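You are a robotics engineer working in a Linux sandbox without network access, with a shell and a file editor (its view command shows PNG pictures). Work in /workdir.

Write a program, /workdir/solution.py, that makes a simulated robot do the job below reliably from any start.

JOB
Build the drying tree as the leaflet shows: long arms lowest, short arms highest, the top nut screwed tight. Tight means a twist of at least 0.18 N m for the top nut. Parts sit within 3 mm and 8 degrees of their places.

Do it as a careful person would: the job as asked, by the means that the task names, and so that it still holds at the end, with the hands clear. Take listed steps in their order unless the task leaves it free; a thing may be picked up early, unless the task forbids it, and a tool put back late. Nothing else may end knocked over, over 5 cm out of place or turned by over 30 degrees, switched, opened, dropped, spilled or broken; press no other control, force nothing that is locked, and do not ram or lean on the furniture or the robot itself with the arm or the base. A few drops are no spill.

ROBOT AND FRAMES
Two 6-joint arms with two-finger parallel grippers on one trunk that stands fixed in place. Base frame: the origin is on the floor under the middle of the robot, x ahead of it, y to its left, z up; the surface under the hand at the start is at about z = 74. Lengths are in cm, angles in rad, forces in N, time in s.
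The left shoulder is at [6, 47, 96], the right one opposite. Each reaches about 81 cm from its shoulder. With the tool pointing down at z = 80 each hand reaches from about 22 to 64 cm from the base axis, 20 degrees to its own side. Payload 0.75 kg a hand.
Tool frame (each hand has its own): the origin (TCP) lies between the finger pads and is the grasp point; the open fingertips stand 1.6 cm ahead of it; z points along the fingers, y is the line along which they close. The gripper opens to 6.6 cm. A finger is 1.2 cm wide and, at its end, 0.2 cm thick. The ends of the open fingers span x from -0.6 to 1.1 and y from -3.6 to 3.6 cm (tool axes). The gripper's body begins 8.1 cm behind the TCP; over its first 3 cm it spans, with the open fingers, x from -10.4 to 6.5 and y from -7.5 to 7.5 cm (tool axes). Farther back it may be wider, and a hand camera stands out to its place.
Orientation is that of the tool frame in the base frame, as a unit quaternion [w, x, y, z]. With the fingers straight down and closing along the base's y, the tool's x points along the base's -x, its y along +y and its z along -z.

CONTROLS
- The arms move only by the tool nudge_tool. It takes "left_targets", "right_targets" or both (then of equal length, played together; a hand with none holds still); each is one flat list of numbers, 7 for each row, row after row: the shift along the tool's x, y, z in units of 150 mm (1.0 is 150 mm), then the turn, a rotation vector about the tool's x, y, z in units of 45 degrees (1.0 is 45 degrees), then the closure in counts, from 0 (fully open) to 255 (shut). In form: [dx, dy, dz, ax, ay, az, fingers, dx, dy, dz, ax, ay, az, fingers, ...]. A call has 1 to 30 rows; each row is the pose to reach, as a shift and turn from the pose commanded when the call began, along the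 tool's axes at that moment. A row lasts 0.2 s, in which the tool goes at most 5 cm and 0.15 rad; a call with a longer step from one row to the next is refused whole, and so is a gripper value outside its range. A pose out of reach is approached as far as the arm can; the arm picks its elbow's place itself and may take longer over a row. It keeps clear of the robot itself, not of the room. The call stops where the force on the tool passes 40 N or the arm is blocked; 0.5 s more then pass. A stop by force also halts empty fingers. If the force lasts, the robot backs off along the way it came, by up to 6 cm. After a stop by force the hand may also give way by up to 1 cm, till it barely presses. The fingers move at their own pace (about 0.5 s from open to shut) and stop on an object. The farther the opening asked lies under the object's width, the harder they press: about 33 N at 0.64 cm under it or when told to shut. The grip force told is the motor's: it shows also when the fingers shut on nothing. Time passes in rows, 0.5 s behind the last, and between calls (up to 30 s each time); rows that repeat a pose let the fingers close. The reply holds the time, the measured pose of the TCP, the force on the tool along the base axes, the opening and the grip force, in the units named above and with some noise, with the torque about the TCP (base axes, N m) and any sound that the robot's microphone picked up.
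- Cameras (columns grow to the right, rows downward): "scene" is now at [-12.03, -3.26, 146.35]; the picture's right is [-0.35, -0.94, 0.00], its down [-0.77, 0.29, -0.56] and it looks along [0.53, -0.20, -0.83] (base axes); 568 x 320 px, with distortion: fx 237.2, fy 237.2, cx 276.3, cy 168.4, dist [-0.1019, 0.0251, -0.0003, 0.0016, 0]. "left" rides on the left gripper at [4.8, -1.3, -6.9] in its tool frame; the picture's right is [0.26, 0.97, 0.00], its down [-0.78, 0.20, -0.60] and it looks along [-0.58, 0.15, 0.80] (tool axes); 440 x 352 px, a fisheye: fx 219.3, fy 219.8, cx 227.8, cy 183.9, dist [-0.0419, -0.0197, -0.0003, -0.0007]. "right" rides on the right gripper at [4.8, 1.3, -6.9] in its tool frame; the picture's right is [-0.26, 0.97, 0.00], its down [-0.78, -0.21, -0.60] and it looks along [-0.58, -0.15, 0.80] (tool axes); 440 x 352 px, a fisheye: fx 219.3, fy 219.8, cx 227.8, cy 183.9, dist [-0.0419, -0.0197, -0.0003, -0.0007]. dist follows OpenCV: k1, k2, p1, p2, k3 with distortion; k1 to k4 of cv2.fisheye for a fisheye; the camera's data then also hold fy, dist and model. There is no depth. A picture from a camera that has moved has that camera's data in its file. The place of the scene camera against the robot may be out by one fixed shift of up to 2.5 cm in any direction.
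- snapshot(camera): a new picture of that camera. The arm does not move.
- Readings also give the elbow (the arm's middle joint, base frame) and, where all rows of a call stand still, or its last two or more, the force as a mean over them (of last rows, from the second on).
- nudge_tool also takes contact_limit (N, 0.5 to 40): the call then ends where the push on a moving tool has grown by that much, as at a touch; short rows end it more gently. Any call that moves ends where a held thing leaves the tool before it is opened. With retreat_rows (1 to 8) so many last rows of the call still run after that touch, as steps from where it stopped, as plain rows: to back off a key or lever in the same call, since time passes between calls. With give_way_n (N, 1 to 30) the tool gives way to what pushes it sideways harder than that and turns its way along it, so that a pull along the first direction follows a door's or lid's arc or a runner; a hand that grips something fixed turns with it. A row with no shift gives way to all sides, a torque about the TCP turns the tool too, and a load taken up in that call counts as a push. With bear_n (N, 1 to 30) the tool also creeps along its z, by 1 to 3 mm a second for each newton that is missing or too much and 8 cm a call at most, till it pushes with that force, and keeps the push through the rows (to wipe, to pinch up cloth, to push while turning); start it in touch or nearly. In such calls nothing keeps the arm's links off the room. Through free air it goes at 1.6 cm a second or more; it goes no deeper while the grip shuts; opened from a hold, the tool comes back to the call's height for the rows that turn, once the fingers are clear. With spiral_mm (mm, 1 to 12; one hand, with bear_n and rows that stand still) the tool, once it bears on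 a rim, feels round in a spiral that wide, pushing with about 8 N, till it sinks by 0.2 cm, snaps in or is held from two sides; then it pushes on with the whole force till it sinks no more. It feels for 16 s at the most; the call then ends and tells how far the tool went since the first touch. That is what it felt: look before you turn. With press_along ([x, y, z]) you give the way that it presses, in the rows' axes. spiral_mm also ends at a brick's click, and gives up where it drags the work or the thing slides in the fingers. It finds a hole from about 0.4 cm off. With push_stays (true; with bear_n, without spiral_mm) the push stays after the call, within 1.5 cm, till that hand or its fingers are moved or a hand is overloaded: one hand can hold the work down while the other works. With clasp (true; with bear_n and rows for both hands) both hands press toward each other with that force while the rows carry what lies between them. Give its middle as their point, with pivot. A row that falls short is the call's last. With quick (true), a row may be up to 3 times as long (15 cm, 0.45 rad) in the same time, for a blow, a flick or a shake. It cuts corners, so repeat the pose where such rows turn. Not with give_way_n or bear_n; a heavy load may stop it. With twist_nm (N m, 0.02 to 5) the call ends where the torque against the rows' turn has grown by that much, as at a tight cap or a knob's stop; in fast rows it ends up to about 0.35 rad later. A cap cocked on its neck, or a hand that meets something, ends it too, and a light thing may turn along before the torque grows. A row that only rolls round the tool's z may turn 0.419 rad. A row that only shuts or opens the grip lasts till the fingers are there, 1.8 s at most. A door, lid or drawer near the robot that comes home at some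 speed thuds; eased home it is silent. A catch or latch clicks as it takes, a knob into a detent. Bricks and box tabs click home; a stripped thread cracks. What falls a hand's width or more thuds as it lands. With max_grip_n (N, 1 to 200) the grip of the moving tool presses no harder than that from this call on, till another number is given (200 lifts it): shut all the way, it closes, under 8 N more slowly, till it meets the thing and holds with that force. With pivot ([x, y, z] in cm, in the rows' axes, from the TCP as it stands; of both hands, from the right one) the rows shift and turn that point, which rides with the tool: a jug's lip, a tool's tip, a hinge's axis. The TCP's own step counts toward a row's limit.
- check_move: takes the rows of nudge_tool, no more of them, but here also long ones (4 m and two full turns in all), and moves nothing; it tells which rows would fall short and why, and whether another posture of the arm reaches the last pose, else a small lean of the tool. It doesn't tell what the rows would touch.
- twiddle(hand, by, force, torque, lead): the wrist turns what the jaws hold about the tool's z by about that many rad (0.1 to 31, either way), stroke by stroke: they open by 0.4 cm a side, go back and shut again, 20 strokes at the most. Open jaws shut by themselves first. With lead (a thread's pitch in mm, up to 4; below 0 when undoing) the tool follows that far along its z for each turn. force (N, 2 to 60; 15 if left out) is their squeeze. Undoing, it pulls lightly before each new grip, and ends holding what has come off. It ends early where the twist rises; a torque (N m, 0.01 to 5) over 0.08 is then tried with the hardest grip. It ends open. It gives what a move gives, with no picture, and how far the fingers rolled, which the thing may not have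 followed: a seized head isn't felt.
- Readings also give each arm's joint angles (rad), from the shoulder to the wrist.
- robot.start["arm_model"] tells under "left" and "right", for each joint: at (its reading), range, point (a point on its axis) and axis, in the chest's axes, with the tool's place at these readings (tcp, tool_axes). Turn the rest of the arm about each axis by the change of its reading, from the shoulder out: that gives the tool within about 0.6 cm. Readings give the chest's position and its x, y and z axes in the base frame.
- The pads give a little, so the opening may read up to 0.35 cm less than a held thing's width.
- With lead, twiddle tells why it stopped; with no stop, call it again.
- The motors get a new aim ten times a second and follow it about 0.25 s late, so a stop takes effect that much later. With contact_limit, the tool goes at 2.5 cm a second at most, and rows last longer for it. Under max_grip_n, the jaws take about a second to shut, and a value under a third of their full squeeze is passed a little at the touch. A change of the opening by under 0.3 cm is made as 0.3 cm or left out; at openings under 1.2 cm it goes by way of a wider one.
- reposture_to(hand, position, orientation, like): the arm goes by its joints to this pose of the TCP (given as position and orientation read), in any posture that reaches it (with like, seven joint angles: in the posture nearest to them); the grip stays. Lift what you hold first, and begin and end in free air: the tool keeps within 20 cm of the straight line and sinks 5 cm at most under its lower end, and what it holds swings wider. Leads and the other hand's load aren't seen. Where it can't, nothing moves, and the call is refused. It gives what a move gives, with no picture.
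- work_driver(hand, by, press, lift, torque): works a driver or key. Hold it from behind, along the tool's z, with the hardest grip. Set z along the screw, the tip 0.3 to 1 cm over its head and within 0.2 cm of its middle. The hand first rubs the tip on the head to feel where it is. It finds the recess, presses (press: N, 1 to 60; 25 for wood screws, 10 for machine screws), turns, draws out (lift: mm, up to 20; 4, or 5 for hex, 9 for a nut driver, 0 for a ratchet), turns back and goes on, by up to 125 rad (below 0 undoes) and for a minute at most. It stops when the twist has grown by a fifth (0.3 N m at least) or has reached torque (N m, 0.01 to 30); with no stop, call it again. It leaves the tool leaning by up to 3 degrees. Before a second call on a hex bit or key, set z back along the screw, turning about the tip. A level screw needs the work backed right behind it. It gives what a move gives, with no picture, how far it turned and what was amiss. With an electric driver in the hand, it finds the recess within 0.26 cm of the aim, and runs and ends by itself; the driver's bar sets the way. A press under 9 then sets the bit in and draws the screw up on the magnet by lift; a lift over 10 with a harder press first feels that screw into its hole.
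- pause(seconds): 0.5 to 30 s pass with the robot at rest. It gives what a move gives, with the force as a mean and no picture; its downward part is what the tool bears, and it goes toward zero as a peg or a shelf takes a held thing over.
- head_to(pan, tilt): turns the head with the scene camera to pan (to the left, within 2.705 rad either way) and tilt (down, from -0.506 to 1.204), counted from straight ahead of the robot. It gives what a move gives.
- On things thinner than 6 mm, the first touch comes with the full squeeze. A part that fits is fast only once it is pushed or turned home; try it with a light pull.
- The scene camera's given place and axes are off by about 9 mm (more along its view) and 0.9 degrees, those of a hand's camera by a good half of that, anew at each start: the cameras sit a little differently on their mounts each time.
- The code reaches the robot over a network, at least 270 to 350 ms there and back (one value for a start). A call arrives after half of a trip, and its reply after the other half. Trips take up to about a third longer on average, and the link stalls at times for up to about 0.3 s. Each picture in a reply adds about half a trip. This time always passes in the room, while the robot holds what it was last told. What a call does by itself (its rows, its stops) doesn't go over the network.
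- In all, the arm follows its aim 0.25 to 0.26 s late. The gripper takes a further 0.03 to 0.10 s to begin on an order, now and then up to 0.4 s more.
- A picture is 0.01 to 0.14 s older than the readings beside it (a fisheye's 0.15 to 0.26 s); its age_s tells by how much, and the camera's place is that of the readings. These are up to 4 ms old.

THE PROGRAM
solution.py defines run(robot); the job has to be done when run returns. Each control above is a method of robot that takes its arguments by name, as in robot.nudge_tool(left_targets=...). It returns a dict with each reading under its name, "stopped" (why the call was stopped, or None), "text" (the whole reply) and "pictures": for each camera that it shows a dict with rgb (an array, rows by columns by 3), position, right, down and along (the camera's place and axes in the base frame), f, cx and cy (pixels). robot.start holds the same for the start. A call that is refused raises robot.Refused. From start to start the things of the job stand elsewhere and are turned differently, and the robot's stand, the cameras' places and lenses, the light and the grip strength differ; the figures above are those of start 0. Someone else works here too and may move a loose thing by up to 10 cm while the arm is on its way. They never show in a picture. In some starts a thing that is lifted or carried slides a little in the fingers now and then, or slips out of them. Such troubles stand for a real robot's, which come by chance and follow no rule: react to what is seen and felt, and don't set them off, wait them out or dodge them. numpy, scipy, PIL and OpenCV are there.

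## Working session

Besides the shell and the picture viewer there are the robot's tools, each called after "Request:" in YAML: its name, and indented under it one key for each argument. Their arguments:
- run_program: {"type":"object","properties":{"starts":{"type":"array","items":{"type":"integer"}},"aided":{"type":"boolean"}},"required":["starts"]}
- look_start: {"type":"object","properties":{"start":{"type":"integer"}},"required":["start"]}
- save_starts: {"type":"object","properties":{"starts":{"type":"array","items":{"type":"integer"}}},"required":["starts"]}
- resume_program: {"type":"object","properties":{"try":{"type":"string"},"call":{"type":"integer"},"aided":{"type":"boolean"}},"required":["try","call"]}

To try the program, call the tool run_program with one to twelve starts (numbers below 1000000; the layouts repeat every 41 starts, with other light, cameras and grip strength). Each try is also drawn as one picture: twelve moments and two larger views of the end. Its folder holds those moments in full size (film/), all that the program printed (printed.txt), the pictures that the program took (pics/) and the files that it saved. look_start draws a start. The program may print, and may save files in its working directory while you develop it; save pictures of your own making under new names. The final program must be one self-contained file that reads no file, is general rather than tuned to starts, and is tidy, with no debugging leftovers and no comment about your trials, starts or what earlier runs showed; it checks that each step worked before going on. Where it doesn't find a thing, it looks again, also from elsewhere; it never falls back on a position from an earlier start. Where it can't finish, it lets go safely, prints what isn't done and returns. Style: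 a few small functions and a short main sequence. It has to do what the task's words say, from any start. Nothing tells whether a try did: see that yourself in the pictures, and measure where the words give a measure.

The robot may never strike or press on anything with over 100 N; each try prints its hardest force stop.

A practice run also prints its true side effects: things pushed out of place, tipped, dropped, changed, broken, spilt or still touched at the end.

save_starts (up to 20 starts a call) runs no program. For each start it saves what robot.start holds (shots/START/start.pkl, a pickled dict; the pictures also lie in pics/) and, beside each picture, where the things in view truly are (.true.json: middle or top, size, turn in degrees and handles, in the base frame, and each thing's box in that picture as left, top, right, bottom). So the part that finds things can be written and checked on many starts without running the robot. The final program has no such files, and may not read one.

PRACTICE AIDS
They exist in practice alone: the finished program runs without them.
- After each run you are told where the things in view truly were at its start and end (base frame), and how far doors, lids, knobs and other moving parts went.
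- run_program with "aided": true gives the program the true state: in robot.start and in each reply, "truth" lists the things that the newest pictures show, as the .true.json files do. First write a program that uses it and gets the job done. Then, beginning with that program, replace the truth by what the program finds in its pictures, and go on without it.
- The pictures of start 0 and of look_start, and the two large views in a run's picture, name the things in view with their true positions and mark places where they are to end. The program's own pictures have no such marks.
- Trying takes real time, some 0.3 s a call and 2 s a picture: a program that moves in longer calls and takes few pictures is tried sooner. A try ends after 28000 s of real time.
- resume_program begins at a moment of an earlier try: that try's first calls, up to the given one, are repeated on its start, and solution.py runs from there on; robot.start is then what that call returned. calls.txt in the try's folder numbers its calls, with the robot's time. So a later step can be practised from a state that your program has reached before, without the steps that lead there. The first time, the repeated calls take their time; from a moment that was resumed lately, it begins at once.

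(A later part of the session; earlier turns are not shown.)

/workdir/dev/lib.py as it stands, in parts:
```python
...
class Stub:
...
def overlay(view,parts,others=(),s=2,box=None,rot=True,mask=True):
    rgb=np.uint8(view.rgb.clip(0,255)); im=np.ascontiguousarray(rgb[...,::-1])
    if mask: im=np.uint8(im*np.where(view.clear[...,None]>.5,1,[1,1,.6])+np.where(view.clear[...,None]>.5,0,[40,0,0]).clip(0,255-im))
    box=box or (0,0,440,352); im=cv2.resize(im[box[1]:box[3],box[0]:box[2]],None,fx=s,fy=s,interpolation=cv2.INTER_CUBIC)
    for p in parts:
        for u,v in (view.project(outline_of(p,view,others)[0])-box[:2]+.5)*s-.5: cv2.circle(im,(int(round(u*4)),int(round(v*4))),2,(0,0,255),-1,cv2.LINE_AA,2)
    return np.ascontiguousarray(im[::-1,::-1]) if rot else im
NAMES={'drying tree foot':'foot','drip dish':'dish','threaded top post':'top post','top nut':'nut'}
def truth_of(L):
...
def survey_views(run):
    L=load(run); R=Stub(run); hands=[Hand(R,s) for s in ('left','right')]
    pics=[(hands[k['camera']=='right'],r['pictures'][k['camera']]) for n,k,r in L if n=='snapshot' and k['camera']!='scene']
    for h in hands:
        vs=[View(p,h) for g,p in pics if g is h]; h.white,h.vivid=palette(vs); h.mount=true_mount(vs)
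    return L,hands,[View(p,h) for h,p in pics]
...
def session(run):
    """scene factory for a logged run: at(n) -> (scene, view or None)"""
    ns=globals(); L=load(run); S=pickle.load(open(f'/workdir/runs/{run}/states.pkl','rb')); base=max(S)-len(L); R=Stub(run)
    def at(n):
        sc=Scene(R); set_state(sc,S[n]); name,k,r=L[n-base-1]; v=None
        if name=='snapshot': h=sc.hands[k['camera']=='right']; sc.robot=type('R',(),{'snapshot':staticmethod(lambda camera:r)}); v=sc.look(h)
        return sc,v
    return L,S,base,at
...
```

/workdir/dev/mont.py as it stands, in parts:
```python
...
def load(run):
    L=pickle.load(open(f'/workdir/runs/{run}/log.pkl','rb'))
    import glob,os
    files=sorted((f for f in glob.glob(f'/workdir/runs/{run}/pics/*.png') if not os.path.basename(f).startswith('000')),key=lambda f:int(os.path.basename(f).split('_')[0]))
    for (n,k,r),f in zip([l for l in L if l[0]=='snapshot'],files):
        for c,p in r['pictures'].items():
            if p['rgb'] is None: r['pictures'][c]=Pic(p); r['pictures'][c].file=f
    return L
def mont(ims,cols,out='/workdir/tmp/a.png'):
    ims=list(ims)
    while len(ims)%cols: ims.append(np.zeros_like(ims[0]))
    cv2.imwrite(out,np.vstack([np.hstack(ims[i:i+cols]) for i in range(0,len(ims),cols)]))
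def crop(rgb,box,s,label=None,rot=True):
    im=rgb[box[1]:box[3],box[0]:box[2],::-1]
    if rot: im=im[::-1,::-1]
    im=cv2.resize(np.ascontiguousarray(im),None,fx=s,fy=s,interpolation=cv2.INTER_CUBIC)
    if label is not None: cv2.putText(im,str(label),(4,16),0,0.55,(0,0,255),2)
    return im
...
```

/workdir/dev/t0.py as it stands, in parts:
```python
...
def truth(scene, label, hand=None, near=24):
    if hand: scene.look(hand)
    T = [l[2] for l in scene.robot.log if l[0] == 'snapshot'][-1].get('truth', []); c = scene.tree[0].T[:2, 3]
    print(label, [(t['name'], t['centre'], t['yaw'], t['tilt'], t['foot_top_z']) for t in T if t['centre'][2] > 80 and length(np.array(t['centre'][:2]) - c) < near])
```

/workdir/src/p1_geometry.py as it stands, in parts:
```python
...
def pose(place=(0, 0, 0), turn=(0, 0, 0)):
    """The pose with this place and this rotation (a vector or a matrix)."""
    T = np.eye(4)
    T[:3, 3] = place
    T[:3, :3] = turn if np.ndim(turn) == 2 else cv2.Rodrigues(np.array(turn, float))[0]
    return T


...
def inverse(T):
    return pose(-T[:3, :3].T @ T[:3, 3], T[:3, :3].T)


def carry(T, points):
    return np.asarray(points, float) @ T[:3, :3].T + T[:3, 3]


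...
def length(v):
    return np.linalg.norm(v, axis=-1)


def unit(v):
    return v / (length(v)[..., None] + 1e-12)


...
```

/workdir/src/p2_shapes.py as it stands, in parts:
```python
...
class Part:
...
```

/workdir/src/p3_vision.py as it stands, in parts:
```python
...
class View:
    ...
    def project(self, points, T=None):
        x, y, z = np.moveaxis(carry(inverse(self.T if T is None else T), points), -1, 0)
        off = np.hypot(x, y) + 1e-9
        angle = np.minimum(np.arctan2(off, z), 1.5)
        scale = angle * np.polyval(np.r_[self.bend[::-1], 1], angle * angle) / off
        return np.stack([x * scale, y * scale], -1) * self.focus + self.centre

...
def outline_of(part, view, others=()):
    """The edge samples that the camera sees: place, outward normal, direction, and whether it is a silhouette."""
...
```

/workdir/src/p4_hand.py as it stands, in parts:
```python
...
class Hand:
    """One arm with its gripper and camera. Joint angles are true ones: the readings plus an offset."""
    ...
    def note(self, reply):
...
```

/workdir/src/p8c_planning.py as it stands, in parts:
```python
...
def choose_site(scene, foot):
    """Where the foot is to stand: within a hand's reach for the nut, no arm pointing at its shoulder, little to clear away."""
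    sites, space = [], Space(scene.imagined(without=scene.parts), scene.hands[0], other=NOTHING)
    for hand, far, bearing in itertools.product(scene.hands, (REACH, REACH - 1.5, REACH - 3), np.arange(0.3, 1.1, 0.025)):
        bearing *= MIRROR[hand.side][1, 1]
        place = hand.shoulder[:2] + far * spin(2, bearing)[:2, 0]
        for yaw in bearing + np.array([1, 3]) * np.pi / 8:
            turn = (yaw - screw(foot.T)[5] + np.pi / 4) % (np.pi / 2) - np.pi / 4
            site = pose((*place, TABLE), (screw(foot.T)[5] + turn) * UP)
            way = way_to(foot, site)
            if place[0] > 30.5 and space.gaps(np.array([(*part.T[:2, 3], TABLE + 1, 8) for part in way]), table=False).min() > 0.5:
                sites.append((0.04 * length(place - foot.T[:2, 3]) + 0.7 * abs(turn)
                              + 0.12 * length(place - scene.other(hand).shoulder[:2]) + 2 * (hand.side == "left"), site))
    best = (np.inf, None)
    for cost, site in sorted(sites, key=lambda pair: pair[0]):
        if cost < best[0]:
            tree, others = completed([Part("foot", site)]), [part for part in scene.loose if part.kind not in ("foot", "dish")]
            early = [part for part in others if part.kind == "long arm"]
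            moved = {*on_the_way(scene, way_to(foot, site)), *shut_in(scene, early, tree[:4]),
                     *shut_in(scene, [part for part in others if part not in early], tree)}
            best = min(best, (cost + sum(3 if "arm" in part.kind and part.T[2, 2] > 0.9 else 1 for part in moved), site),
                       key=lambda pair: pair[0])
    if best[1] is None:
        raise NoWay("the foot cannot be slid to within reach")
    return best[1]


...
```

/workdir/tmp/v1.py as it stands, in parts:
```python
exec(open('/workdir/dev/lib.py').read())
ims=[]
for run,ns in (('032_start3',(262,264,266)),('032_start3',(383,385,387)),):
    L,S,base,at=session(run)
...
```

View /workdir/tmp/a.png

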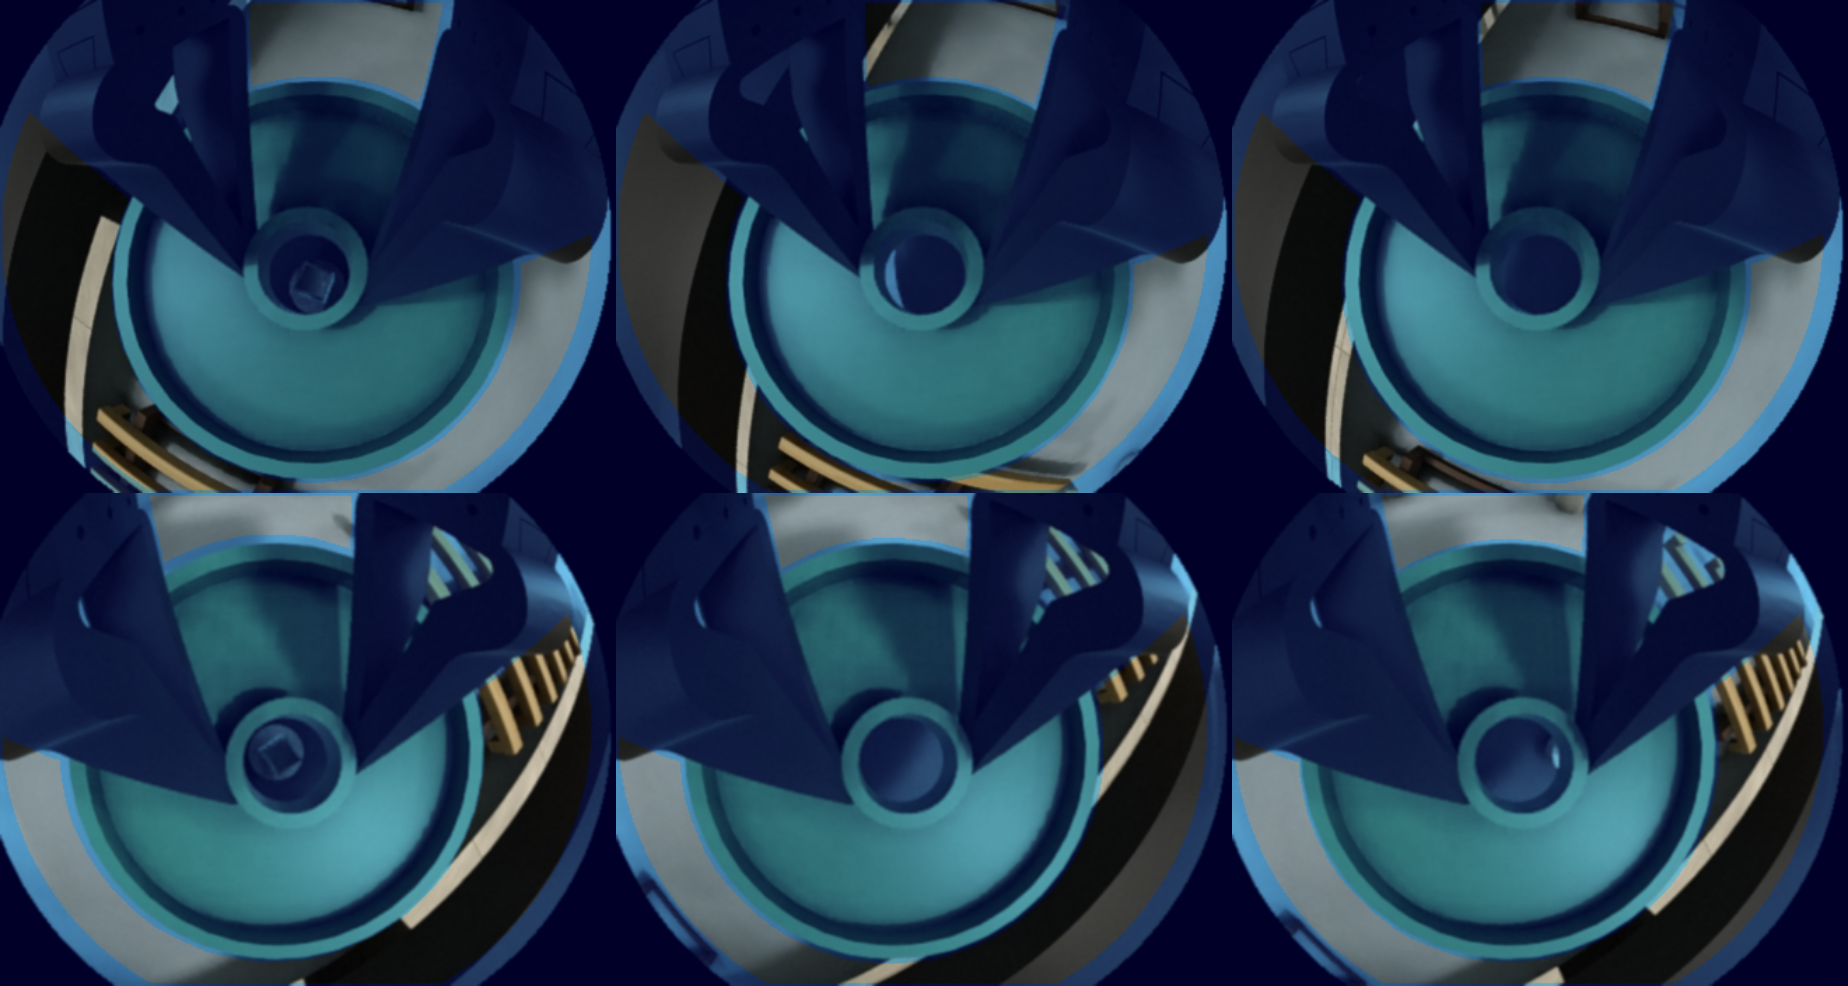

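```bash
cd /workdir && cat > tmp/v2.py <<'E'
exec(open('/workdir/dev/lib.py').read())
ims=[]
run='032_start3'
L,S,base,at=session(run)
snaps=[n for n in S if 800<n<870 and L[n-base-1][0]=='snapshot']; print(snaps)
for n in snaps[:8]:
    sc,v=at(n); h=sc.hands[1]
    arms=[p for p in sc.parts if p.kind=='long arm' and length(p.middle-v.eye)<25]
    im=overlay(v,[*arms,*sc.tree[2:4]],sc.parts,s=3,box=(130,90,330,290),mask=False)
    if h.held: 
        for u,w in (v.inside.project(outline_of(Part(h.held.kind,h.hold),v.inside)[0])-(130,90)+.5)*3-.5: cv2.circle(im,(599-int(u),599-int(w)),1,(255,0,0),-1)
    cv2.putText(im,str(n),(4,20),0,.7,(0,255,255),2); ims.append(im)
    print(n,[(t['centre'],t['tilt'],t.get('foot_top_z')) for t in L[n-base-1][2]['truth'] if t['name']=='long arm' and t['centre'][2]>80])
mont(ims[:6],3)
E
python3 tmp/v2.py
```

```text
[803, 805, 813, 815, 817, 828, 831, 833, 844, 847, 849, 860, 863, 865]
803 [([39.2, -17.8, 85.8], 6, [82.9, 88.7])]
805 [([39.2, -17.8, 85.8], 6, [82.9, 88.7])]
813 [([39.2, -17.8, 85.8], 6, [82.9, 88.7]), ([40.4, -2.3, 90.0], 1, [87.9, 92.2])]
815 [([39.2, -17.8, 85.8], 6, [82.9, 88.7]), ([45.2, -4.5, 92.3], 1, [90.3, 94.4])]
817 [([39.2, -17.8, 85.8], 6, [82.9, 88.7]), ([39.4, 3.0, 89.5], 1, [87.3, 91.6])]
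828 [([39.2, -17.7, 85.9], 5, [83.1, 88.7]), ([40.4, -2.5, 86.0], 5, [83.3, 88.7])]
831 [([39.2, -17.7, 85.9], 5, [83.1, 88.7]), ([40.4, -2.5, 86.0], 5, [83.3, 88.7])]
833 [([39.2, -17.7, 85.9], 5, [83.1, 88.7]), ([40.4, -2.5, 86.0], 5, [83.3, 88.7])]
```

View /workdir/tmp/a.png

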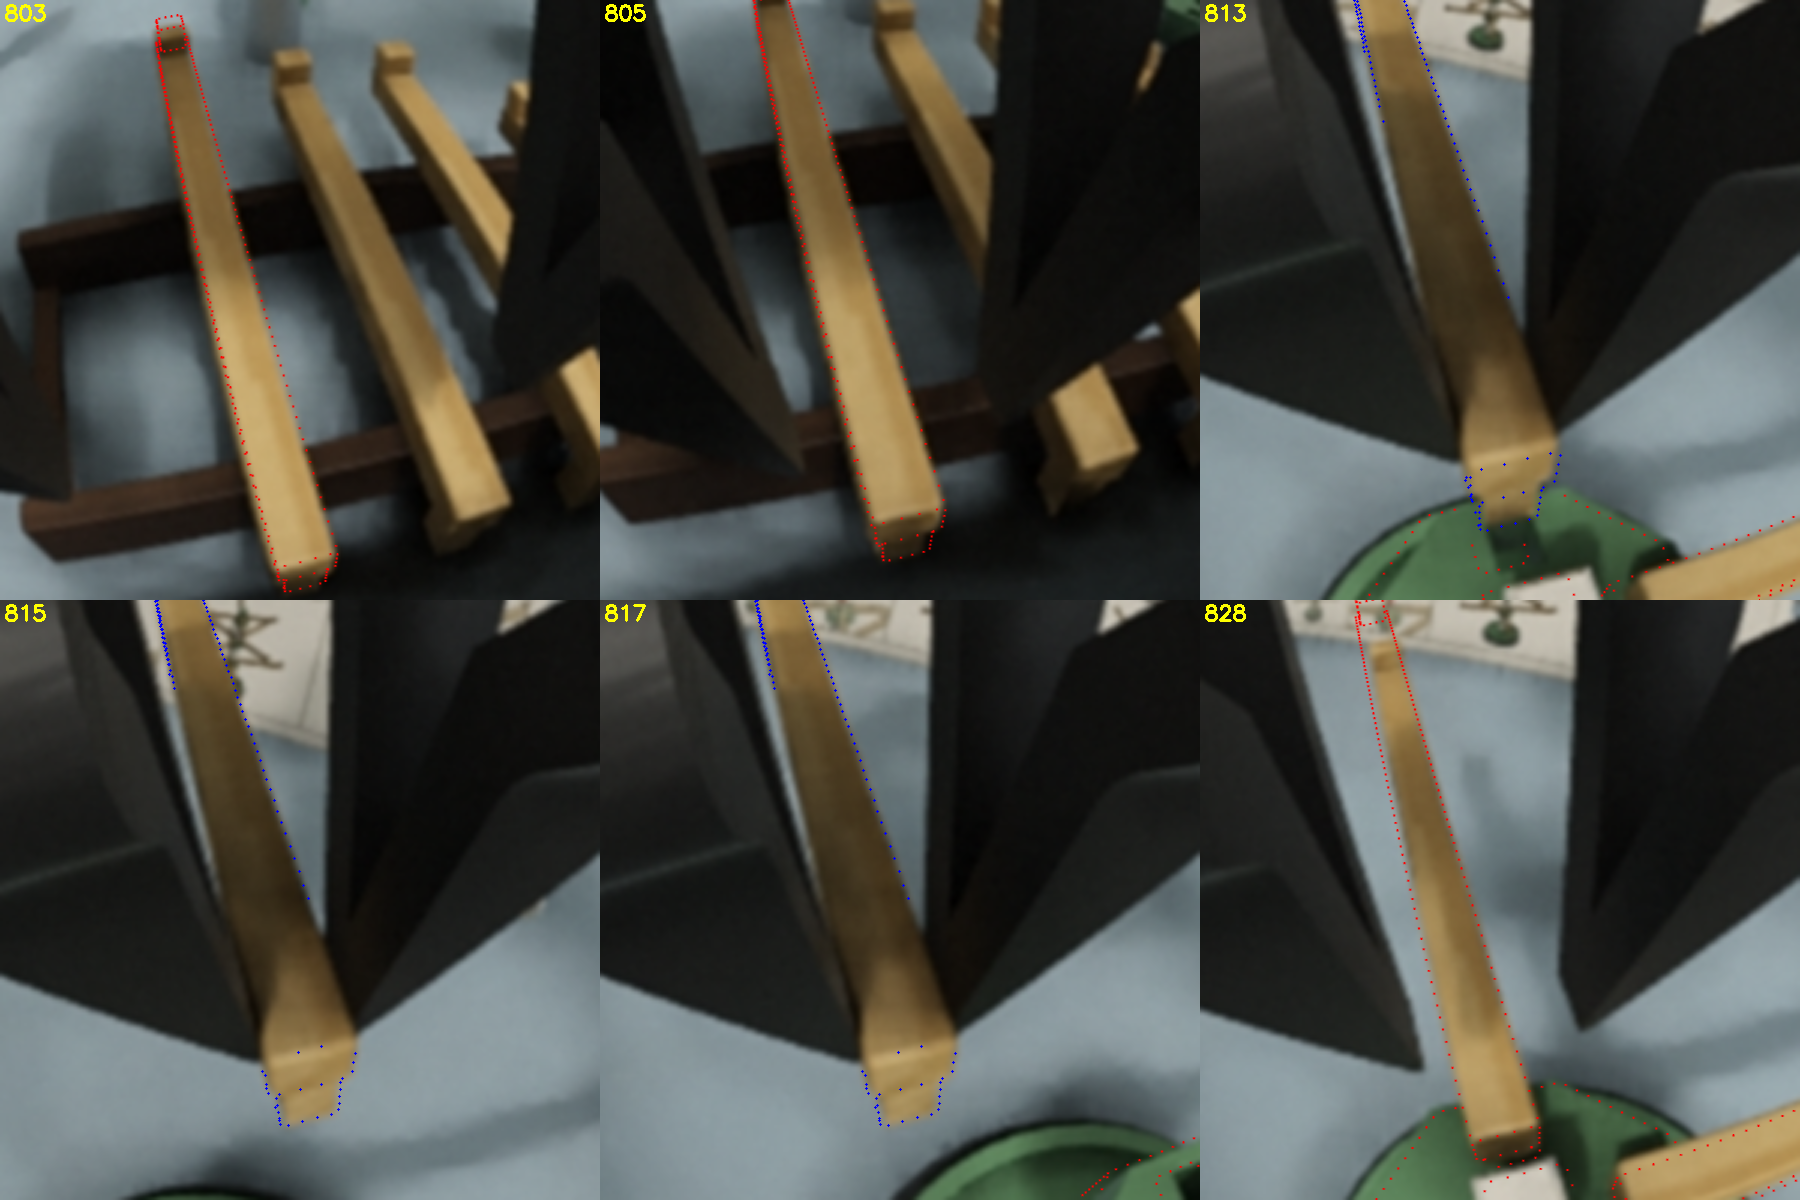

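```bash
cd /workdir && cat > tmp/v3.py <<'E'
exec(open('/workdir/dev/lib.py').read())
for run in ('032_start1','032_start5'):
    L=load(run); last={}
    print(run)
    for i,(n,k,r) in enumerate(L,1):
        if r.get('stopped'): print(i,'STOP',r['stopped'][:100])
        snd=[l for l in r.get('text','').split('\n') if 'sound' in l.lower() or 'heard' in l.lower()]
        if snd: print(i,snd)
        for t in r.get('truth',[]):
            if t['name']=='drying tree foot':
                key=(*t['centre'],t['yaw'])
                if 'f' not in last or np.abs(np.subtract(key,last['f'])/[1,1,1,8]).max()>.35: print(i,key); last['f']=key
E
python3 tmp/v3.py
```

```text
032_start1
1 (41.1, -0.9, 76.9, 80.0)
100 (40.5, -1.4, 76.9, 80.0)
101 (37.8, -3.2, 76.9, 81.0)
102 (36.3, -4.2, 76.9, 80.0)
119 (35.4, -5.0, 76.9, 80.0)
120 (34.5, -5.7, 76.9, 80.0)
121 (33.7, -6.4, 76.9, 80.0)
122 (32.6, -7.1, 76.9, 80.0)
123 (31.7, -7.7, 76.9, 79.0)
124 (31.0, -8.3, 76.9, 79.0)
958 (41.8, -1.6, 76.9, 143.0)
1210 STOP stopped in row 3 (left hand): the force on the tool passed its limit at 40 N (the readings are from 
1212 STOP stopped in row 4 (left hand): the force on the tool passed its limit at 40 N (the readings are from 
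1218 (42.0, -2.1, 76.9, 141.0)
1308 STOP stopped in row 10 (left hand): the force on the tool passed its limit at 40 N (the readings are from
1311 STOP stopped in row 4 (left hand): the force on the tool passed its limit at 40 N (the readings are from 
1313 STOP stopped in row 3 (left hand): the force on the tool passed its limit at 47 N (the readings are from 
1316 (41.1, -1.0, 76.9, 128.0)
032_start5
1 (38.0, -6.8, 76.9, 73.0)
100 (37.3, -7.0, 76.9, 73.0)
101 (35.4, -7.1, 76.9, 74.0)
102 (34.7, -7.2, 76.9, 75.0)
103 (33.5, -7.4, 76.9, 76.0)
104 (32.1, -7.5, 76.9, 77.0)
105 (30.9, -7.7, 76.9, 78.0)
438 STOP stopped in row 5 (right hand): the held thing left the tool; the commanded pose is now the measured 
724 STOP stopped in row 1 (right hand): the held thing left the tool; the commanded pose is now the measured 
726 ['heard: thud']
834 (27.0, -18.7, 76.9, 87.0)
835 STOP stopped in row 6 (right hand): the held thing left the tool; the commanded pose is now the measured 
835 (26.9, -19.4, 76.9, 88.0)
```

View /workdir/runs/032_start1/film.png

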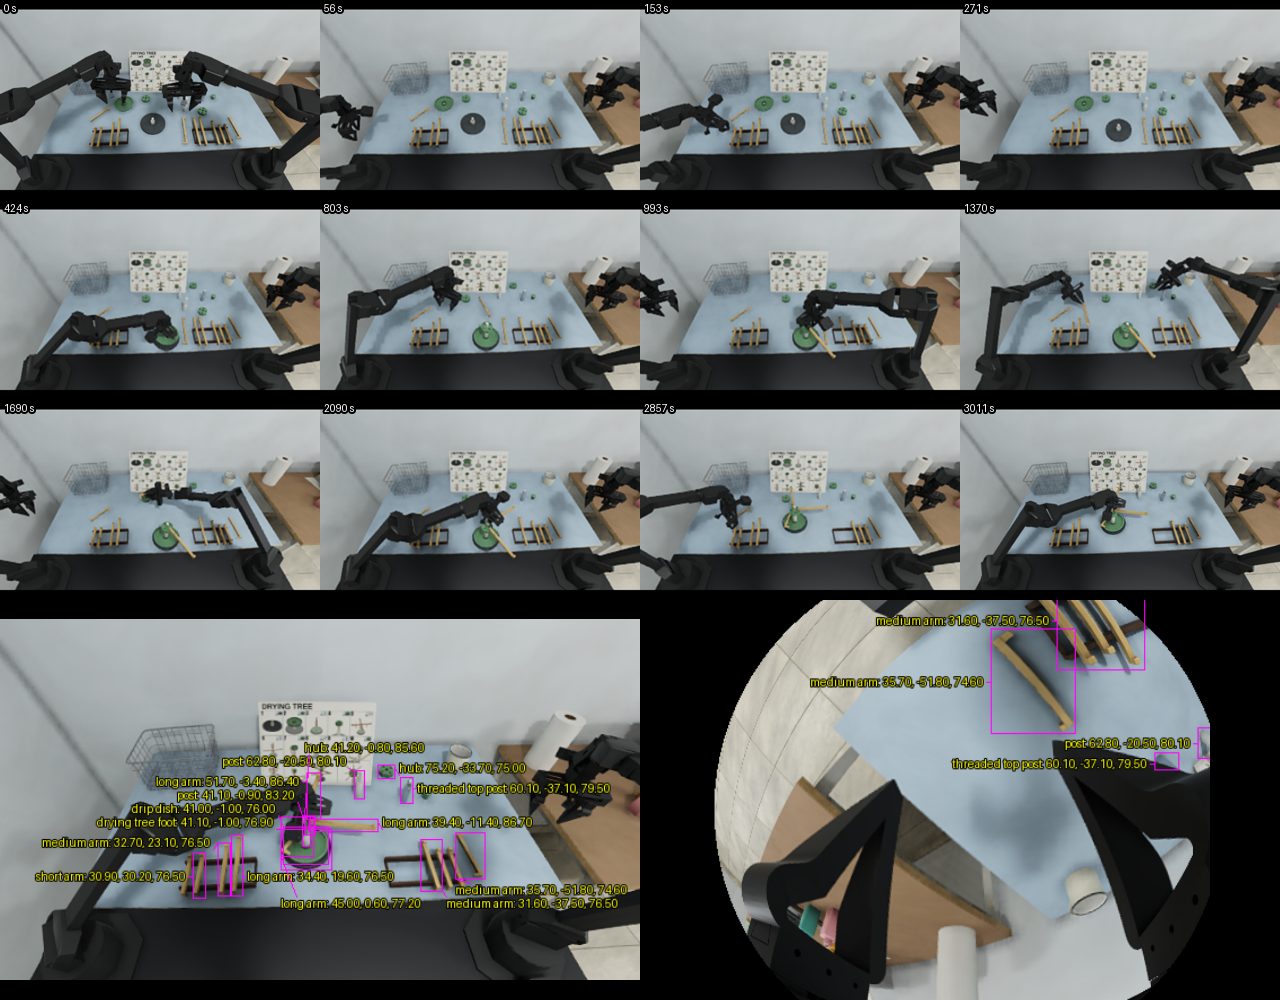

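```bash
cd /workdir && cat > dev/slips.py <<'E'
"""true motion of held things relative to the read tool pose"""
exec(open('/workdir/dev/lib.py').read())
def tool_read(r,side):
    w,*v=unit(np.array(r[side+'_orientation'],float)); return pose(r[side+'_position'],unit(np.array(v))*2*np.arctan2(length(v),w))
def slips(run,verbose=False):
    L,S,base,at=session(run); st=S[max(S)]; hands=[Hand(Stub(run),s) for s in ('left','right')]
    keys=sorted(S); out=[]
    for k,h in enumerate(hands):
        prev=None
        for i,(n,kw,r) in enumerate(L,1+base):
            if h.side+'_position' not in r: continue
            h.offset=S[min([x for x in keys if x>=max(i,95)],default=keys[-1])]['hands'][k]['offset']; h.note(r)
            closed=r[h.side+'_grip_force']>5 and h.width>.5
            if not closed: prev=None; continue
            T=h.tool; c=[t for t in r.get('truth',[]) if length(np.array(t['centre'])-T[:3,3])<12]
            rel={t['name']:carry(inverse(T),t['centre']) for t in sorted(c,key=lambda t:-length(np.array(t['centre'])-T[:3,3]))}
            if verbose: print(i,r['clock'],h.side,T[:3,3].round(1),h.width,{a:b.round(1).tolist() for a,b in rel.items()},[(t['tilt']) for t in c])
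    return out
if __name__=='__main__':
    L=load(sys.argv[1]); print(L[236][2]['truth'][:2]); print(L[437][2]['text'])
E
python3 dev/slips.py 032_start5; cat > tmp/v4.py <<'E'
exec(open('/workdir/dev/slips.py').read().split("if __name__")[0])
run='032_start5'
L,S,base,at=session(run); h=Hand(Stub(run),'right'); h.offset=S[236]['hands'][1]['offset']
for i in list(range(227,255))+list(range(433,440)):
    n,kw,r=L[i-1]
    if 'right_position' in r: h.note(r)
    T=h.tool; kind='post' if i<300 else 'long arm'
    c=sorted([t for t in r.get('truth',[]) if t['name']==kind],key=lambda t:length(np.array(t['centre'])-T[:3,3]))[:1]
    print(i,n[:4],r.get('clock'),T[:3,3].round(1),h.width,[(carry(inverse(T),t['centre']).round(1).tolist(),t['tilt'],t['centre']) for t in c])
E
python3 tmp/v4.py
```

```text
[{'name': 'drying tree foot', 'centre': [30.9, -7.7, 76.9], 'size': [16.0, 16.0, 5.8], 'yaw': 78.0, 'tilt': 0, 'foot_top_z': [74.0, 79.8]}, {'name': 'drip dish', 'centre': [30.9, -7.6, 76.0], 'size': [14.2, 14.2, 1.7], 'yaw': 121.0, 'tilt': 0, 'foot_top_z': [75.2, 76.9]}]
clock: 1009.0
left_position: [31.08, 59.72, 99.47]
left_orientation: [-0.015, -0.176, 0.984, -0.005]
left_force: [1.5, 0.6, 0.0]
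left_torque: [0.01, 0.0, 0.04]
left_grip_width: 6.59
left_grip_force: 0.0
left_joint angles: [-0.469, -0.209, 0.0, 2.019, 0.002, 1.361, -0.117]
left_elbow: [5.71, 46.81, 126.59]
right_position: [23.39, -22.83, 81.8]
right_orientation: [-0.032, 0.103, 0.994, 0.015]
right_force: [-1.3, -0.8, -0.1]
right_torque: [0.07, -0.03, -0.04]
right_grip_width: 0.0
right_grip_force: 17.4
right_joint angles: [0.899, 0.159, 0.0, 2.285, 0.108, 0.71, 1.021]
right_elbow: [12.59, -38.7, 124.71]
right joints allow a turn about the tool's z of: [1.92, -4.014]
chest position: [-0.02, 0.0, 96.02]
chest axes: [[1.0, 0.0, 0.0], [0.0, 1.0, 0.0], [0.0, 0.0, 1.0]]
head pan, tilt: [-0.002, 1.016]
stopped in row 5 (right hand): the held thing left the tool; the commanded pose is now the measured one
227 nudg 542.2 [ 48.8 -29.   83.6] 2.74 [([-0.1, 0.7, 3.5], 0, [48.3, -28.5, 80.1])]
228 nudg 543.9 [ 49.  -28.8  83.6] 2.74 [([0.2, 0.8, 3.5], 0, [48.3, -28.5, 80.1])]
229 nudg 545.5 [ 48.9 -28.9  83.6] 2.74 [([0.1, 0.7, 3.5], 0, [48.3, -28.5, 80.1])]
230 nudg 547.6 [ 48.8 -28.9  83.6] 1.11 [([0.1, 0.7, 3.4], 0, [48.2, -28.5, 80.2])]
231 nudg 549.4 [ 48.6 -29.1  86.6] 1.11 [([-0.0, 0.8, 3.5], 1, [47.9, -28.6, 83.2])]
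232 nudg 551.5 [ 48.6 -29.1  92. ] 1.11 [([-0.1, 0.8, 3.5], 1, [48.0, -28.6, 88.5])]
233 nudg 555.0 [ 61.3 -34.2 101.3] 1.11 [([-0.7, 0.0, 3.4], 23, [62.2, -32.8, 98.2])]
234 nudg 559.6 [31.6 -8.6 92.6] 1.11 [([-0.1, -0.6, 3.8], 2, [31.2, -8.3, 88.8])]
235 nudg 561.1 [31.4 -8.1 91.6] 1.11 [([-0.2, -0.6, 3.8], 0, [31.0, -7.7, 87.8])]
236 snap None [31.4 -8.1 91.6] 1.11 [([-0.2, -0.6, 3.8], 0, [31.0, -7.7, 87.8])]
237 nudg 564.0 [ 36.3 -11.7  90.7] 1.11 [([-0.1, -0.7, 3.7], 0, [35.9, -11.2, 87.0])]
238 snap None [ 36.3 -11.7  90.7] 1.11 [([-0.1, -0.7, 3.7], 0, [35.9, -11.2, 87.0])]
239 nudg 566.9 [26.5 -9.  92.1] 1.11 [([-0.1, -0.6, 3.7], 1, [26.1, -8.6, 88.3])]
240 snap None [26.5 -9.  92.1] 1.11 [([-0.1, -0.6, 3.7], 1, [26.1, -8.6, 88.3])]
241 nudg 570.6 [30.8 -8.4 90.1] 1.11 [([-0.3, -0.5, 3.6], 20, [31.3, -7.5, 86.6])]
242 nudg 572.0 [30.6 -8.3 89.8] 1.11 [([-0.3, -0.5, 3.6], 21, [31.2, -7.3, 86.3])]
243 nudg 574.5 [30.7 -8.3 88.3] 1.11 [([-0.3, -0.5, 3.6], 20, [31.2, -7.4, 84.8])]
244 nudg 576.9 [30.8 -8.1 87.9] 1.11 [([-0.4, -0.4, 3.6], 20, [31.3, -7.3, 84.4])]
245 nudg 578.6 [30.8 -8.2 87.4] 1.11 [([-0.4, -0.5, 3.6], 21, [31.3, -7.2, 83.9])]
246 nudg 580.2 [30.9 -8.  86.9] 1.11 [([-0.4, -0.5, 3.5], 21, [31.4, -7.1, 83.5])]
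247 nudg 581.9 [31.  -7.9 86.4] 1.11 [([-0.4, -0.4, 3.5], 21, [31.5, -7.0, 83.0])]
248 nudg 583.5 [31.  -7.8 86.2] 1.11 [([-0.3, -0.5, 3.6], 21, [31.6, -6.9, 82.8])]
249 nudg 585.2 [31.  -7.8 86.2] 1.11 [([-0.3, -0.5, 3.6], 21, [31.6, -6.9, 82.8])]
250 nudg 588.1 [31.  -7.9 86. ] 1.11 [([-0.3, -0.5, 3.5], 23, [31.6, -7.0, 82.6])]
251 nudg 589.7 [31.1 -7.9 86. ] 1.11 [([-0.3, -0.5, 3.6], 23, [31.7, -6.9, 82.6])]
252 nudg 591.8 [31.1 -7.8 86. ] 2.2 [([-4.6, -3.5, 7.8], 88, [27.9, -5.7, 77.1])]
253 nudg 593.6 [30.  -8.7 89. ] 2.2 [([-4.3, -3.7, 11.1], 88, [27.9, -5.7, 77.1])]
254 snap None [30.  -8.7 89. ] 2.2 [([-4.3, -3.7, 11.1], 88, [27.9, -5.7, 77.1])]
433 nudg 1000.9 [ 24.3 -22.6  81.1] 2.8 [([-7.3, -0.1, 4.4], 0, [31.4, -23.6, 76.5])]
434 snap None [ 24.3 -22.6  81.1] 2.8 [([-7.3, -0.1, 4.4], 0, [31.4, -23.6, 76.5])]
435 nudg 1002.9 [ 23.9 -23.   79.4] 2.8 [([-7.6, 0.2, 2.7], 0, [31.4, -23.6, 76.5])]
436 nudg 1004.5 [ 24.  -22.7  78.4] 2.8 [([-7.5, -0.0, 1.8], 0, [31.4, -23.6, 76.5])]
437 nudg 1006.6 [ 23.9 -22.8  78.4] 1.11 [([-7.5, 0.0, 1.6], 0, [31.4, -23.7, 76.6])]
438 nudg 1009.0 [ 24.  -22.9  81.9] 0.0 [([-7.3, -0.0, 5.2], 0, [31.1, -23.8, 76.5])]
439 nudg 1010.9 [ 24.  -22.9  81.9] 0.0 [([-7.3, -0.0, 5.2], 0, [31.1, -23.8, 76.5])]
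```

```bash
cd /workdir && cat > tmp/v4.py <<'E'
exec(open('/workdir/dev/slips.py').read().split("if __name__")[0])
run,side,kind=sys.argv[1:4]; k=side=='right'
L,S,base,at=session(run); h=Hand(Stub(run),side); h.offset=S[max(S)]['hands'][k]['offset']
for i in range(int(sys.argv[4]),int(sys.argv[5])):
    n,kw,r=L[i-1-base]
    if side+'_position' in r: h.note(r)
    else: continue
    T=h.tool
    c=sorted([t for t in r.get('truth',[]) if t['name']==kind],key=lambda t:length(np.array(t['centre'])-T[:3,3]))[:1]
    print(i,r.get('clock'),T[:3,3].round(2),h.width,h.force,[(carry(inverse(T),t['centre']).round(1).tolist(),t['tilt'],t['yaw'],t['centre'],t['foot_top_z']) for t in c])
print(c)
E
python3 tmp/v4.py 032_start3 right "long arm" 805 829; python3 tmp/v4.py 032_start1 right "long arm" 297 312
```

```text
806 1849.0 [ 23.76 -25.18  79.36] 2.77 [-0.1 -1.9  0.5] [([-6.9, -0.5, 2.9], 0, -7.0, [30.5, -26.6, 76.5], [74.6, 78.5])]
807 1850.6 [ 23.79 -25.1   78.58] 2.77 [-0.5  0.6  1.6] [([-6.8, -0.6, 2.1], 0, -7.0, [30.5, -26.6, 76.5], [74.6, 78.5])]
808 1852.6 [ 23.81 -25.26  78.52] 1.07 [-0.89 -1.74  1.44] [([-6.8, -0.5, 1.9], 4, -7.0, [30.5, -26.7, 76.6], [74.6, 78.6])]
809 1854.5 [ 23.77 -25.29  82.01] 1.07 [-1.1 -0.5 -3.6] [([-6.9, -0.5, 2.0], 4, -7.0, [30.5, -26.7, 80.0], [78.0, 82.0])]
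810 1856.6 [ 23.74 -25.32  91.9 ] 1.07 [ 0.   0.7 -3. ] [([-6.9, -0.5, 2.0], 4, -7.0, [30.5, -26.7, 89.9], [87.9, 91.8])]
811 1859.4 [35.37 -7.38 95.39] 1.07 [-4.1 -7.4 -1.7] [([-7.1, 0.5, 2.1], 0, 41.0, [40.4, -2.4, 93.3], [91.3, 95.2])]
812 1860.8 [35.42 -7.31 91.99] 1.07 [0.  0.7 2.7] [([-7.0, 0.5, 2.1], 1, 41.0, [40.4, -2.3, 90.0], [87.9, 92.2])]
814 1863.5 [40.14 -9.51 94.31] 1.07 [-5.9 -6.8 -1.7] [([-7.1, 0.4, 2.1], 1, 41.0, [45.2, -4.5, 92.3], [90.3, 94.4])]
816 1866.0 [34.41 -2.14 91.38] 1.07 [-2.4 -4.6 -0.5] [([-7.0, 0.4, 2.1], 1, 41.0, [39.4, 2.9, 89.4], [87.3, 91.6])]
818 1868.8 [35.6  -8.01 90.75] 1.07 [ 4.9  7.1 -1.2] [([-7.0, 0.4, 2.1], 5, 40.0, [40.6, -3.0, 88.8], [86.7, 91.0])]
819 1870.2 [35.42 -7.73 90.63] 1.07 [0.5 0.3 0.9] [([-7.1, 0.4, 2.1], 5, 41.0, [40.4, -2.6, 88.7], [86.5, 90.9])]
820 1872.6 [35.45 -7.77 89.26] 1.07 [-3.6 -3.6  0.2] [([-7.0, 0.4, 2.1], 4, 40.0, [40.4, -2.8, 87.2], [85.2, 89.2])]
821 1875.0 [35.4  -7.7  88.81] 1.07 [-3.1 -2.6  0.8] [([-7.0, 0.4, 2.1], 5, 41.0, [40.3, -2.7, 86.7], [84.6, 88.7])]
822 1876.7 [35.44 -7.54 88.79] 1.07 [2.99 3.66 5.82] [([-7.0, 0.5, 2.1], 5, 41.0, [40.3, -2.4, 86.9], [84.7, 89.1])]
823 1879.5 [35.51 -7.53 88.75] 1.07 [-3.1 -2.5  7. ] [([-6.9, 0.4, 2.2], 4, 41.0, [40.4, -2.5, 86.8], [84.7, 88.9])]
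824 1882.3 [35.51 -7.51 88.74] 1.07 [ 1.9  3.  11.1] [([-7.0, 0.4, 2.3], 5, 41.0, [40.4, -2.4, 86.7], [84.7, 88.8])]
825 1884.0 [35.48 -7.53 88.73] 1.07 [-1.9 -2.9 -0.7] [([-7.0, 0.5, 2.3], 4, 41.0, [40.3, -2.4, 86.7], [84.7, 88.7])]
826 1886.4 [35.51 -7.53 88.73] 2.18 [-0.62 -0.66  0.25] [([-6.9, 0.3, 3.0], 5, 41.0, [40.4, -2.5, 86.0], [83.3, 88.7])]
827 1888.3 [35.61 -7.8  92.1 ] 2.18 [ 0.4  0.1 -4.2] [([-6.9, 0.2, 6.3], 5, 41.0, [40.4, -2.5, 86.0], [83.3, 88.7])]
[{'name': 'long arm', 'centre': [40.4, -2.5, 86.0], 'size': [18.6, 1.2, 3.9], 'yaw': 41.0, 'tilt': 5, 'foot_top_z': [83.3, 88.7]}]
297 654.6 [29.24 -5.37 90.62] 1.1 [ 5.8  6.  -0.7] [([-7.7, 0.2, 2.2], 3, 123.0, [24.7, 0.9, 88.5], [86.5, 90.5])]
298 656.1 [29.59 -5.57 90.34] 1.1 [ 3.9  8.2 -0.7] [([-7.7, 0.3, 2.2], 2, 123.0, [25.0, 0.7, 88.2], [86.2, 90.2])]
299 658.6 [29.41 -5.6  89.45] 1.1 [-2.  -3.7  0.6] [([-7.7, 0.2, 2.2], 3, 123.0, [24.9, 0.7, 87.3], [85.3, 89.3])]
300 661.1 [29.47 -5.53 89.37] 1.1 [-1.  -0.3  1.4] [([-7.8, 0.2, 2.3], 3, 123.0, [24.9, 0.8, 87.2], [85.2, 89.2])]
301 662.9 [29.49 -5.5  89.88] 1.1 [-0.3  1.3 -3.3] [([-7.8, 0.2, 2.2], 3, 123.0, [24.9, 0.8, 87.8], [85.7, 89.8])]
302 665.4 [29.5  -5.46 89.17] 1.1 [-2.4 -2.9  0.7] [([-7.7, 0.3, 2.2], 4, 123.0, [24.9, 0.8, 87.0], [85.0, 89.0])]
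303 668.0 [29.52 -5.39 88.99] 1.1 [-1.  -1.8  1. ] [([-7.8, 0.2, 2.3], 4, 123.0, [24.9, 0.9, 86.8], [84.8, 88.8])]
304 669.7 [29.64 -5.45 88.79] 1.1 [3.96 5.27 1.77] [([-7.8, 0.2, 2.2], 2, 123.0, [25.1, 0.9, 86.7], [84.7, 88.7])]
305 671.4 [29.6  -5.45 88.77] 1.1 [-0.86 -0.87  6.61] [([-7.7, 0.1, 2.3], 1, 123.0, [25.1, 0.9, 86.6], [84.5, 88.6])]
306 674.3 [29.59 -5.45 88.78] 1.1 [-2.7 -6.   2.1] [([-7.7, 0.2, 2.3], 2, 123.0, [25.1, 0.9, 86.6], [84.5, 88.6])]
307 677.2 [29.61 -5.49 88.78] 1.1 [-2.5 -4.3  3.3] [([-7.7, 0.2, 2.4], 2, 123.0, [25.1, 0.8, 86.5], [84.4, 88.6])]
308 678.9 [29.59 -5.47 88.81] 1.1 [ 2.3  2.9 -1.7] [([-7.7, 0.2, 2.4], 2, 123.0, [25.0, 0.8, 86.5], [84.5, 88.6])]
309 680.9 [29.6  -5.45 88.81] 2.2 [ 1.37  3.41 -1.4 ] [([-7.8, 0.4, 3.0], 5, 124.0, [24.8, 0.8, 85.9], [83.1, 88.6])]
310 682.8 [29.85 -5.54 92.47] 2.2 [ 0.4  0.8 -3. ] [([-8.0, 0.5, 6.7], 5, 124.0, [24.8, 0.8, 85.9], [83.1, 88.6])]
[{'name': 'long arm', 'centre': [24.8, 0.8, 85.9], 'size': [18.6, 1.2, 3.9], 'yaw': 124.0, 'tilt': 5, 'foot_top_z': [83.1, 88.6]}]
```

```bash
cd /workdir && cat >> dev/lib.py <<'E'
def shot(v,parts=(),others=(),held=None,box=(130,90,330,290),s=3,label=''):
    im=overlay(v,parts,others,s=s,box=box,mask=False); H,W=im.shape[:2]
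    if held:
        for u,w in (v.inside.project(outline_of(held,v.inside)[0])-box[:2]+.5)*s-.5: cv2.circle(im,(W-1-int(round(u)),H-1-int(round(w))),1,(255,0,0),-1)
    cv2.putText(im,str(label),(4,20),0,.7,(0,255,255),2); return im
def snaps(L,base,a,b): return [n for n in range(max(a,base+1),min(b,base+len(L))+1) if L[n-base-1][0]=='snapshot']
E
cat > dev/see.py <<'E'
"""see.py RUN:n,n ... -> tmp/a.png"""
exec(open('/workdir/dev/lib.py').read())
import os
ims=[]; box=eval(os.environ.get('BOX','(130,90,330,290)')); s=int(os.environ.get('S',2))
for arg in sys.argv[1:]:
    run,ns=arg.split(':'); L,S,base,at=session(run)
    ns=snaps(L,base,*map(int,ns.split('-'))) if '-' in ns else map(int,ns.split(','))
    for n in ns:
        sc,v=at(n); h=v.hand
        ims.append(shot(v,[p for p in sc.parts if p is not h.held and length(p.middle-v.eye)<30],[p for p in sc.parts if p is not h.held],h.held and Part(h.held.kind,h.hold),box,s,n))
mont(ims,int(os.environ.get('C',4)))
E
python3 dev/see.py 032_start5:236-240 032_start5:355-362 032_start1:847-852 032_start3:692-696
```

```text
(no output)
```

View /workdir/tmp/a.png

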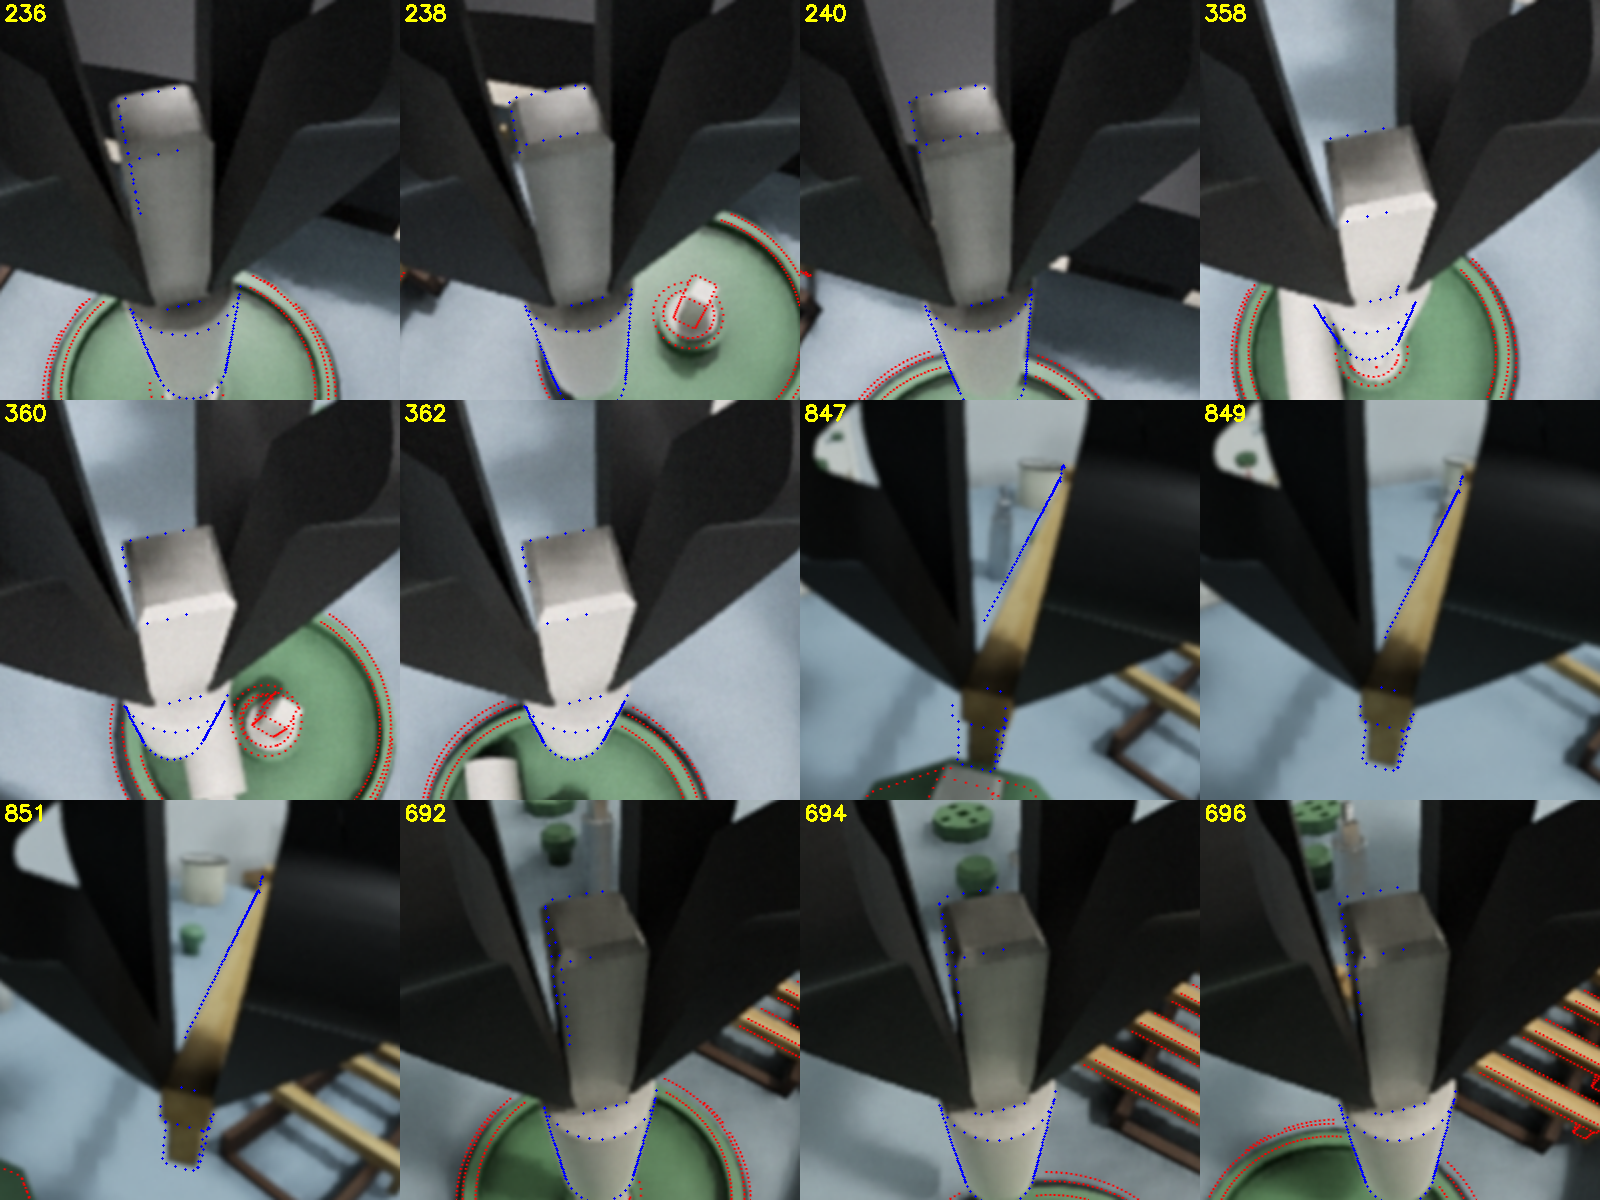

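```bash
cd /workdir && cat > tmp/v5.py <<'E'
exec(open('/workdir/dev/lib.py').read())
ims=[]
for run,n,k in (('032_start3',805,(-0,0,.3)),('032_start3',815,(0,0,0)),('032_start3',805,(17.5,0,1)),('032_start3',135,None),('032_start3',161,None),('032_start5',660,None),('032_start1',594,None),('032_start3',147,None)):
    L,S,base,at=session(run); n=snaps(L,base,n,n+8)[0]; sc,v=at(n)
    p=min((p for p in sc.parts if 'arm' in p.kind),key=lambda p:length(carry(p.T,(0,0,0))-carry(v.hand.tool,(0,0,4))))
    u,w=np.int32(v.project(carry(p.T,k or (0,0,0)))).clip(35,[405,317]); rgb=L[n-base-1][2]['pictures'][v.hand.side]['rgb']
    ims.append(crop(np.uint8(255*(rgb/255.)**.8),(u-32,w-32,u+32,w+32),6,n))
mont(ims,4)
E
python3 tmp/v5.py
```

```text
Traceback (most recent call last):
  File "/workdir/tmp/v5.py", line 4, in <module>
    L,S,base,at=session(run); n=snaps(L,base,n,n+8)[0]; sc,v=at(n)
                                ~~~~~~~~~~~~~~~~~~~^^^
IndexError: list index out of range
```

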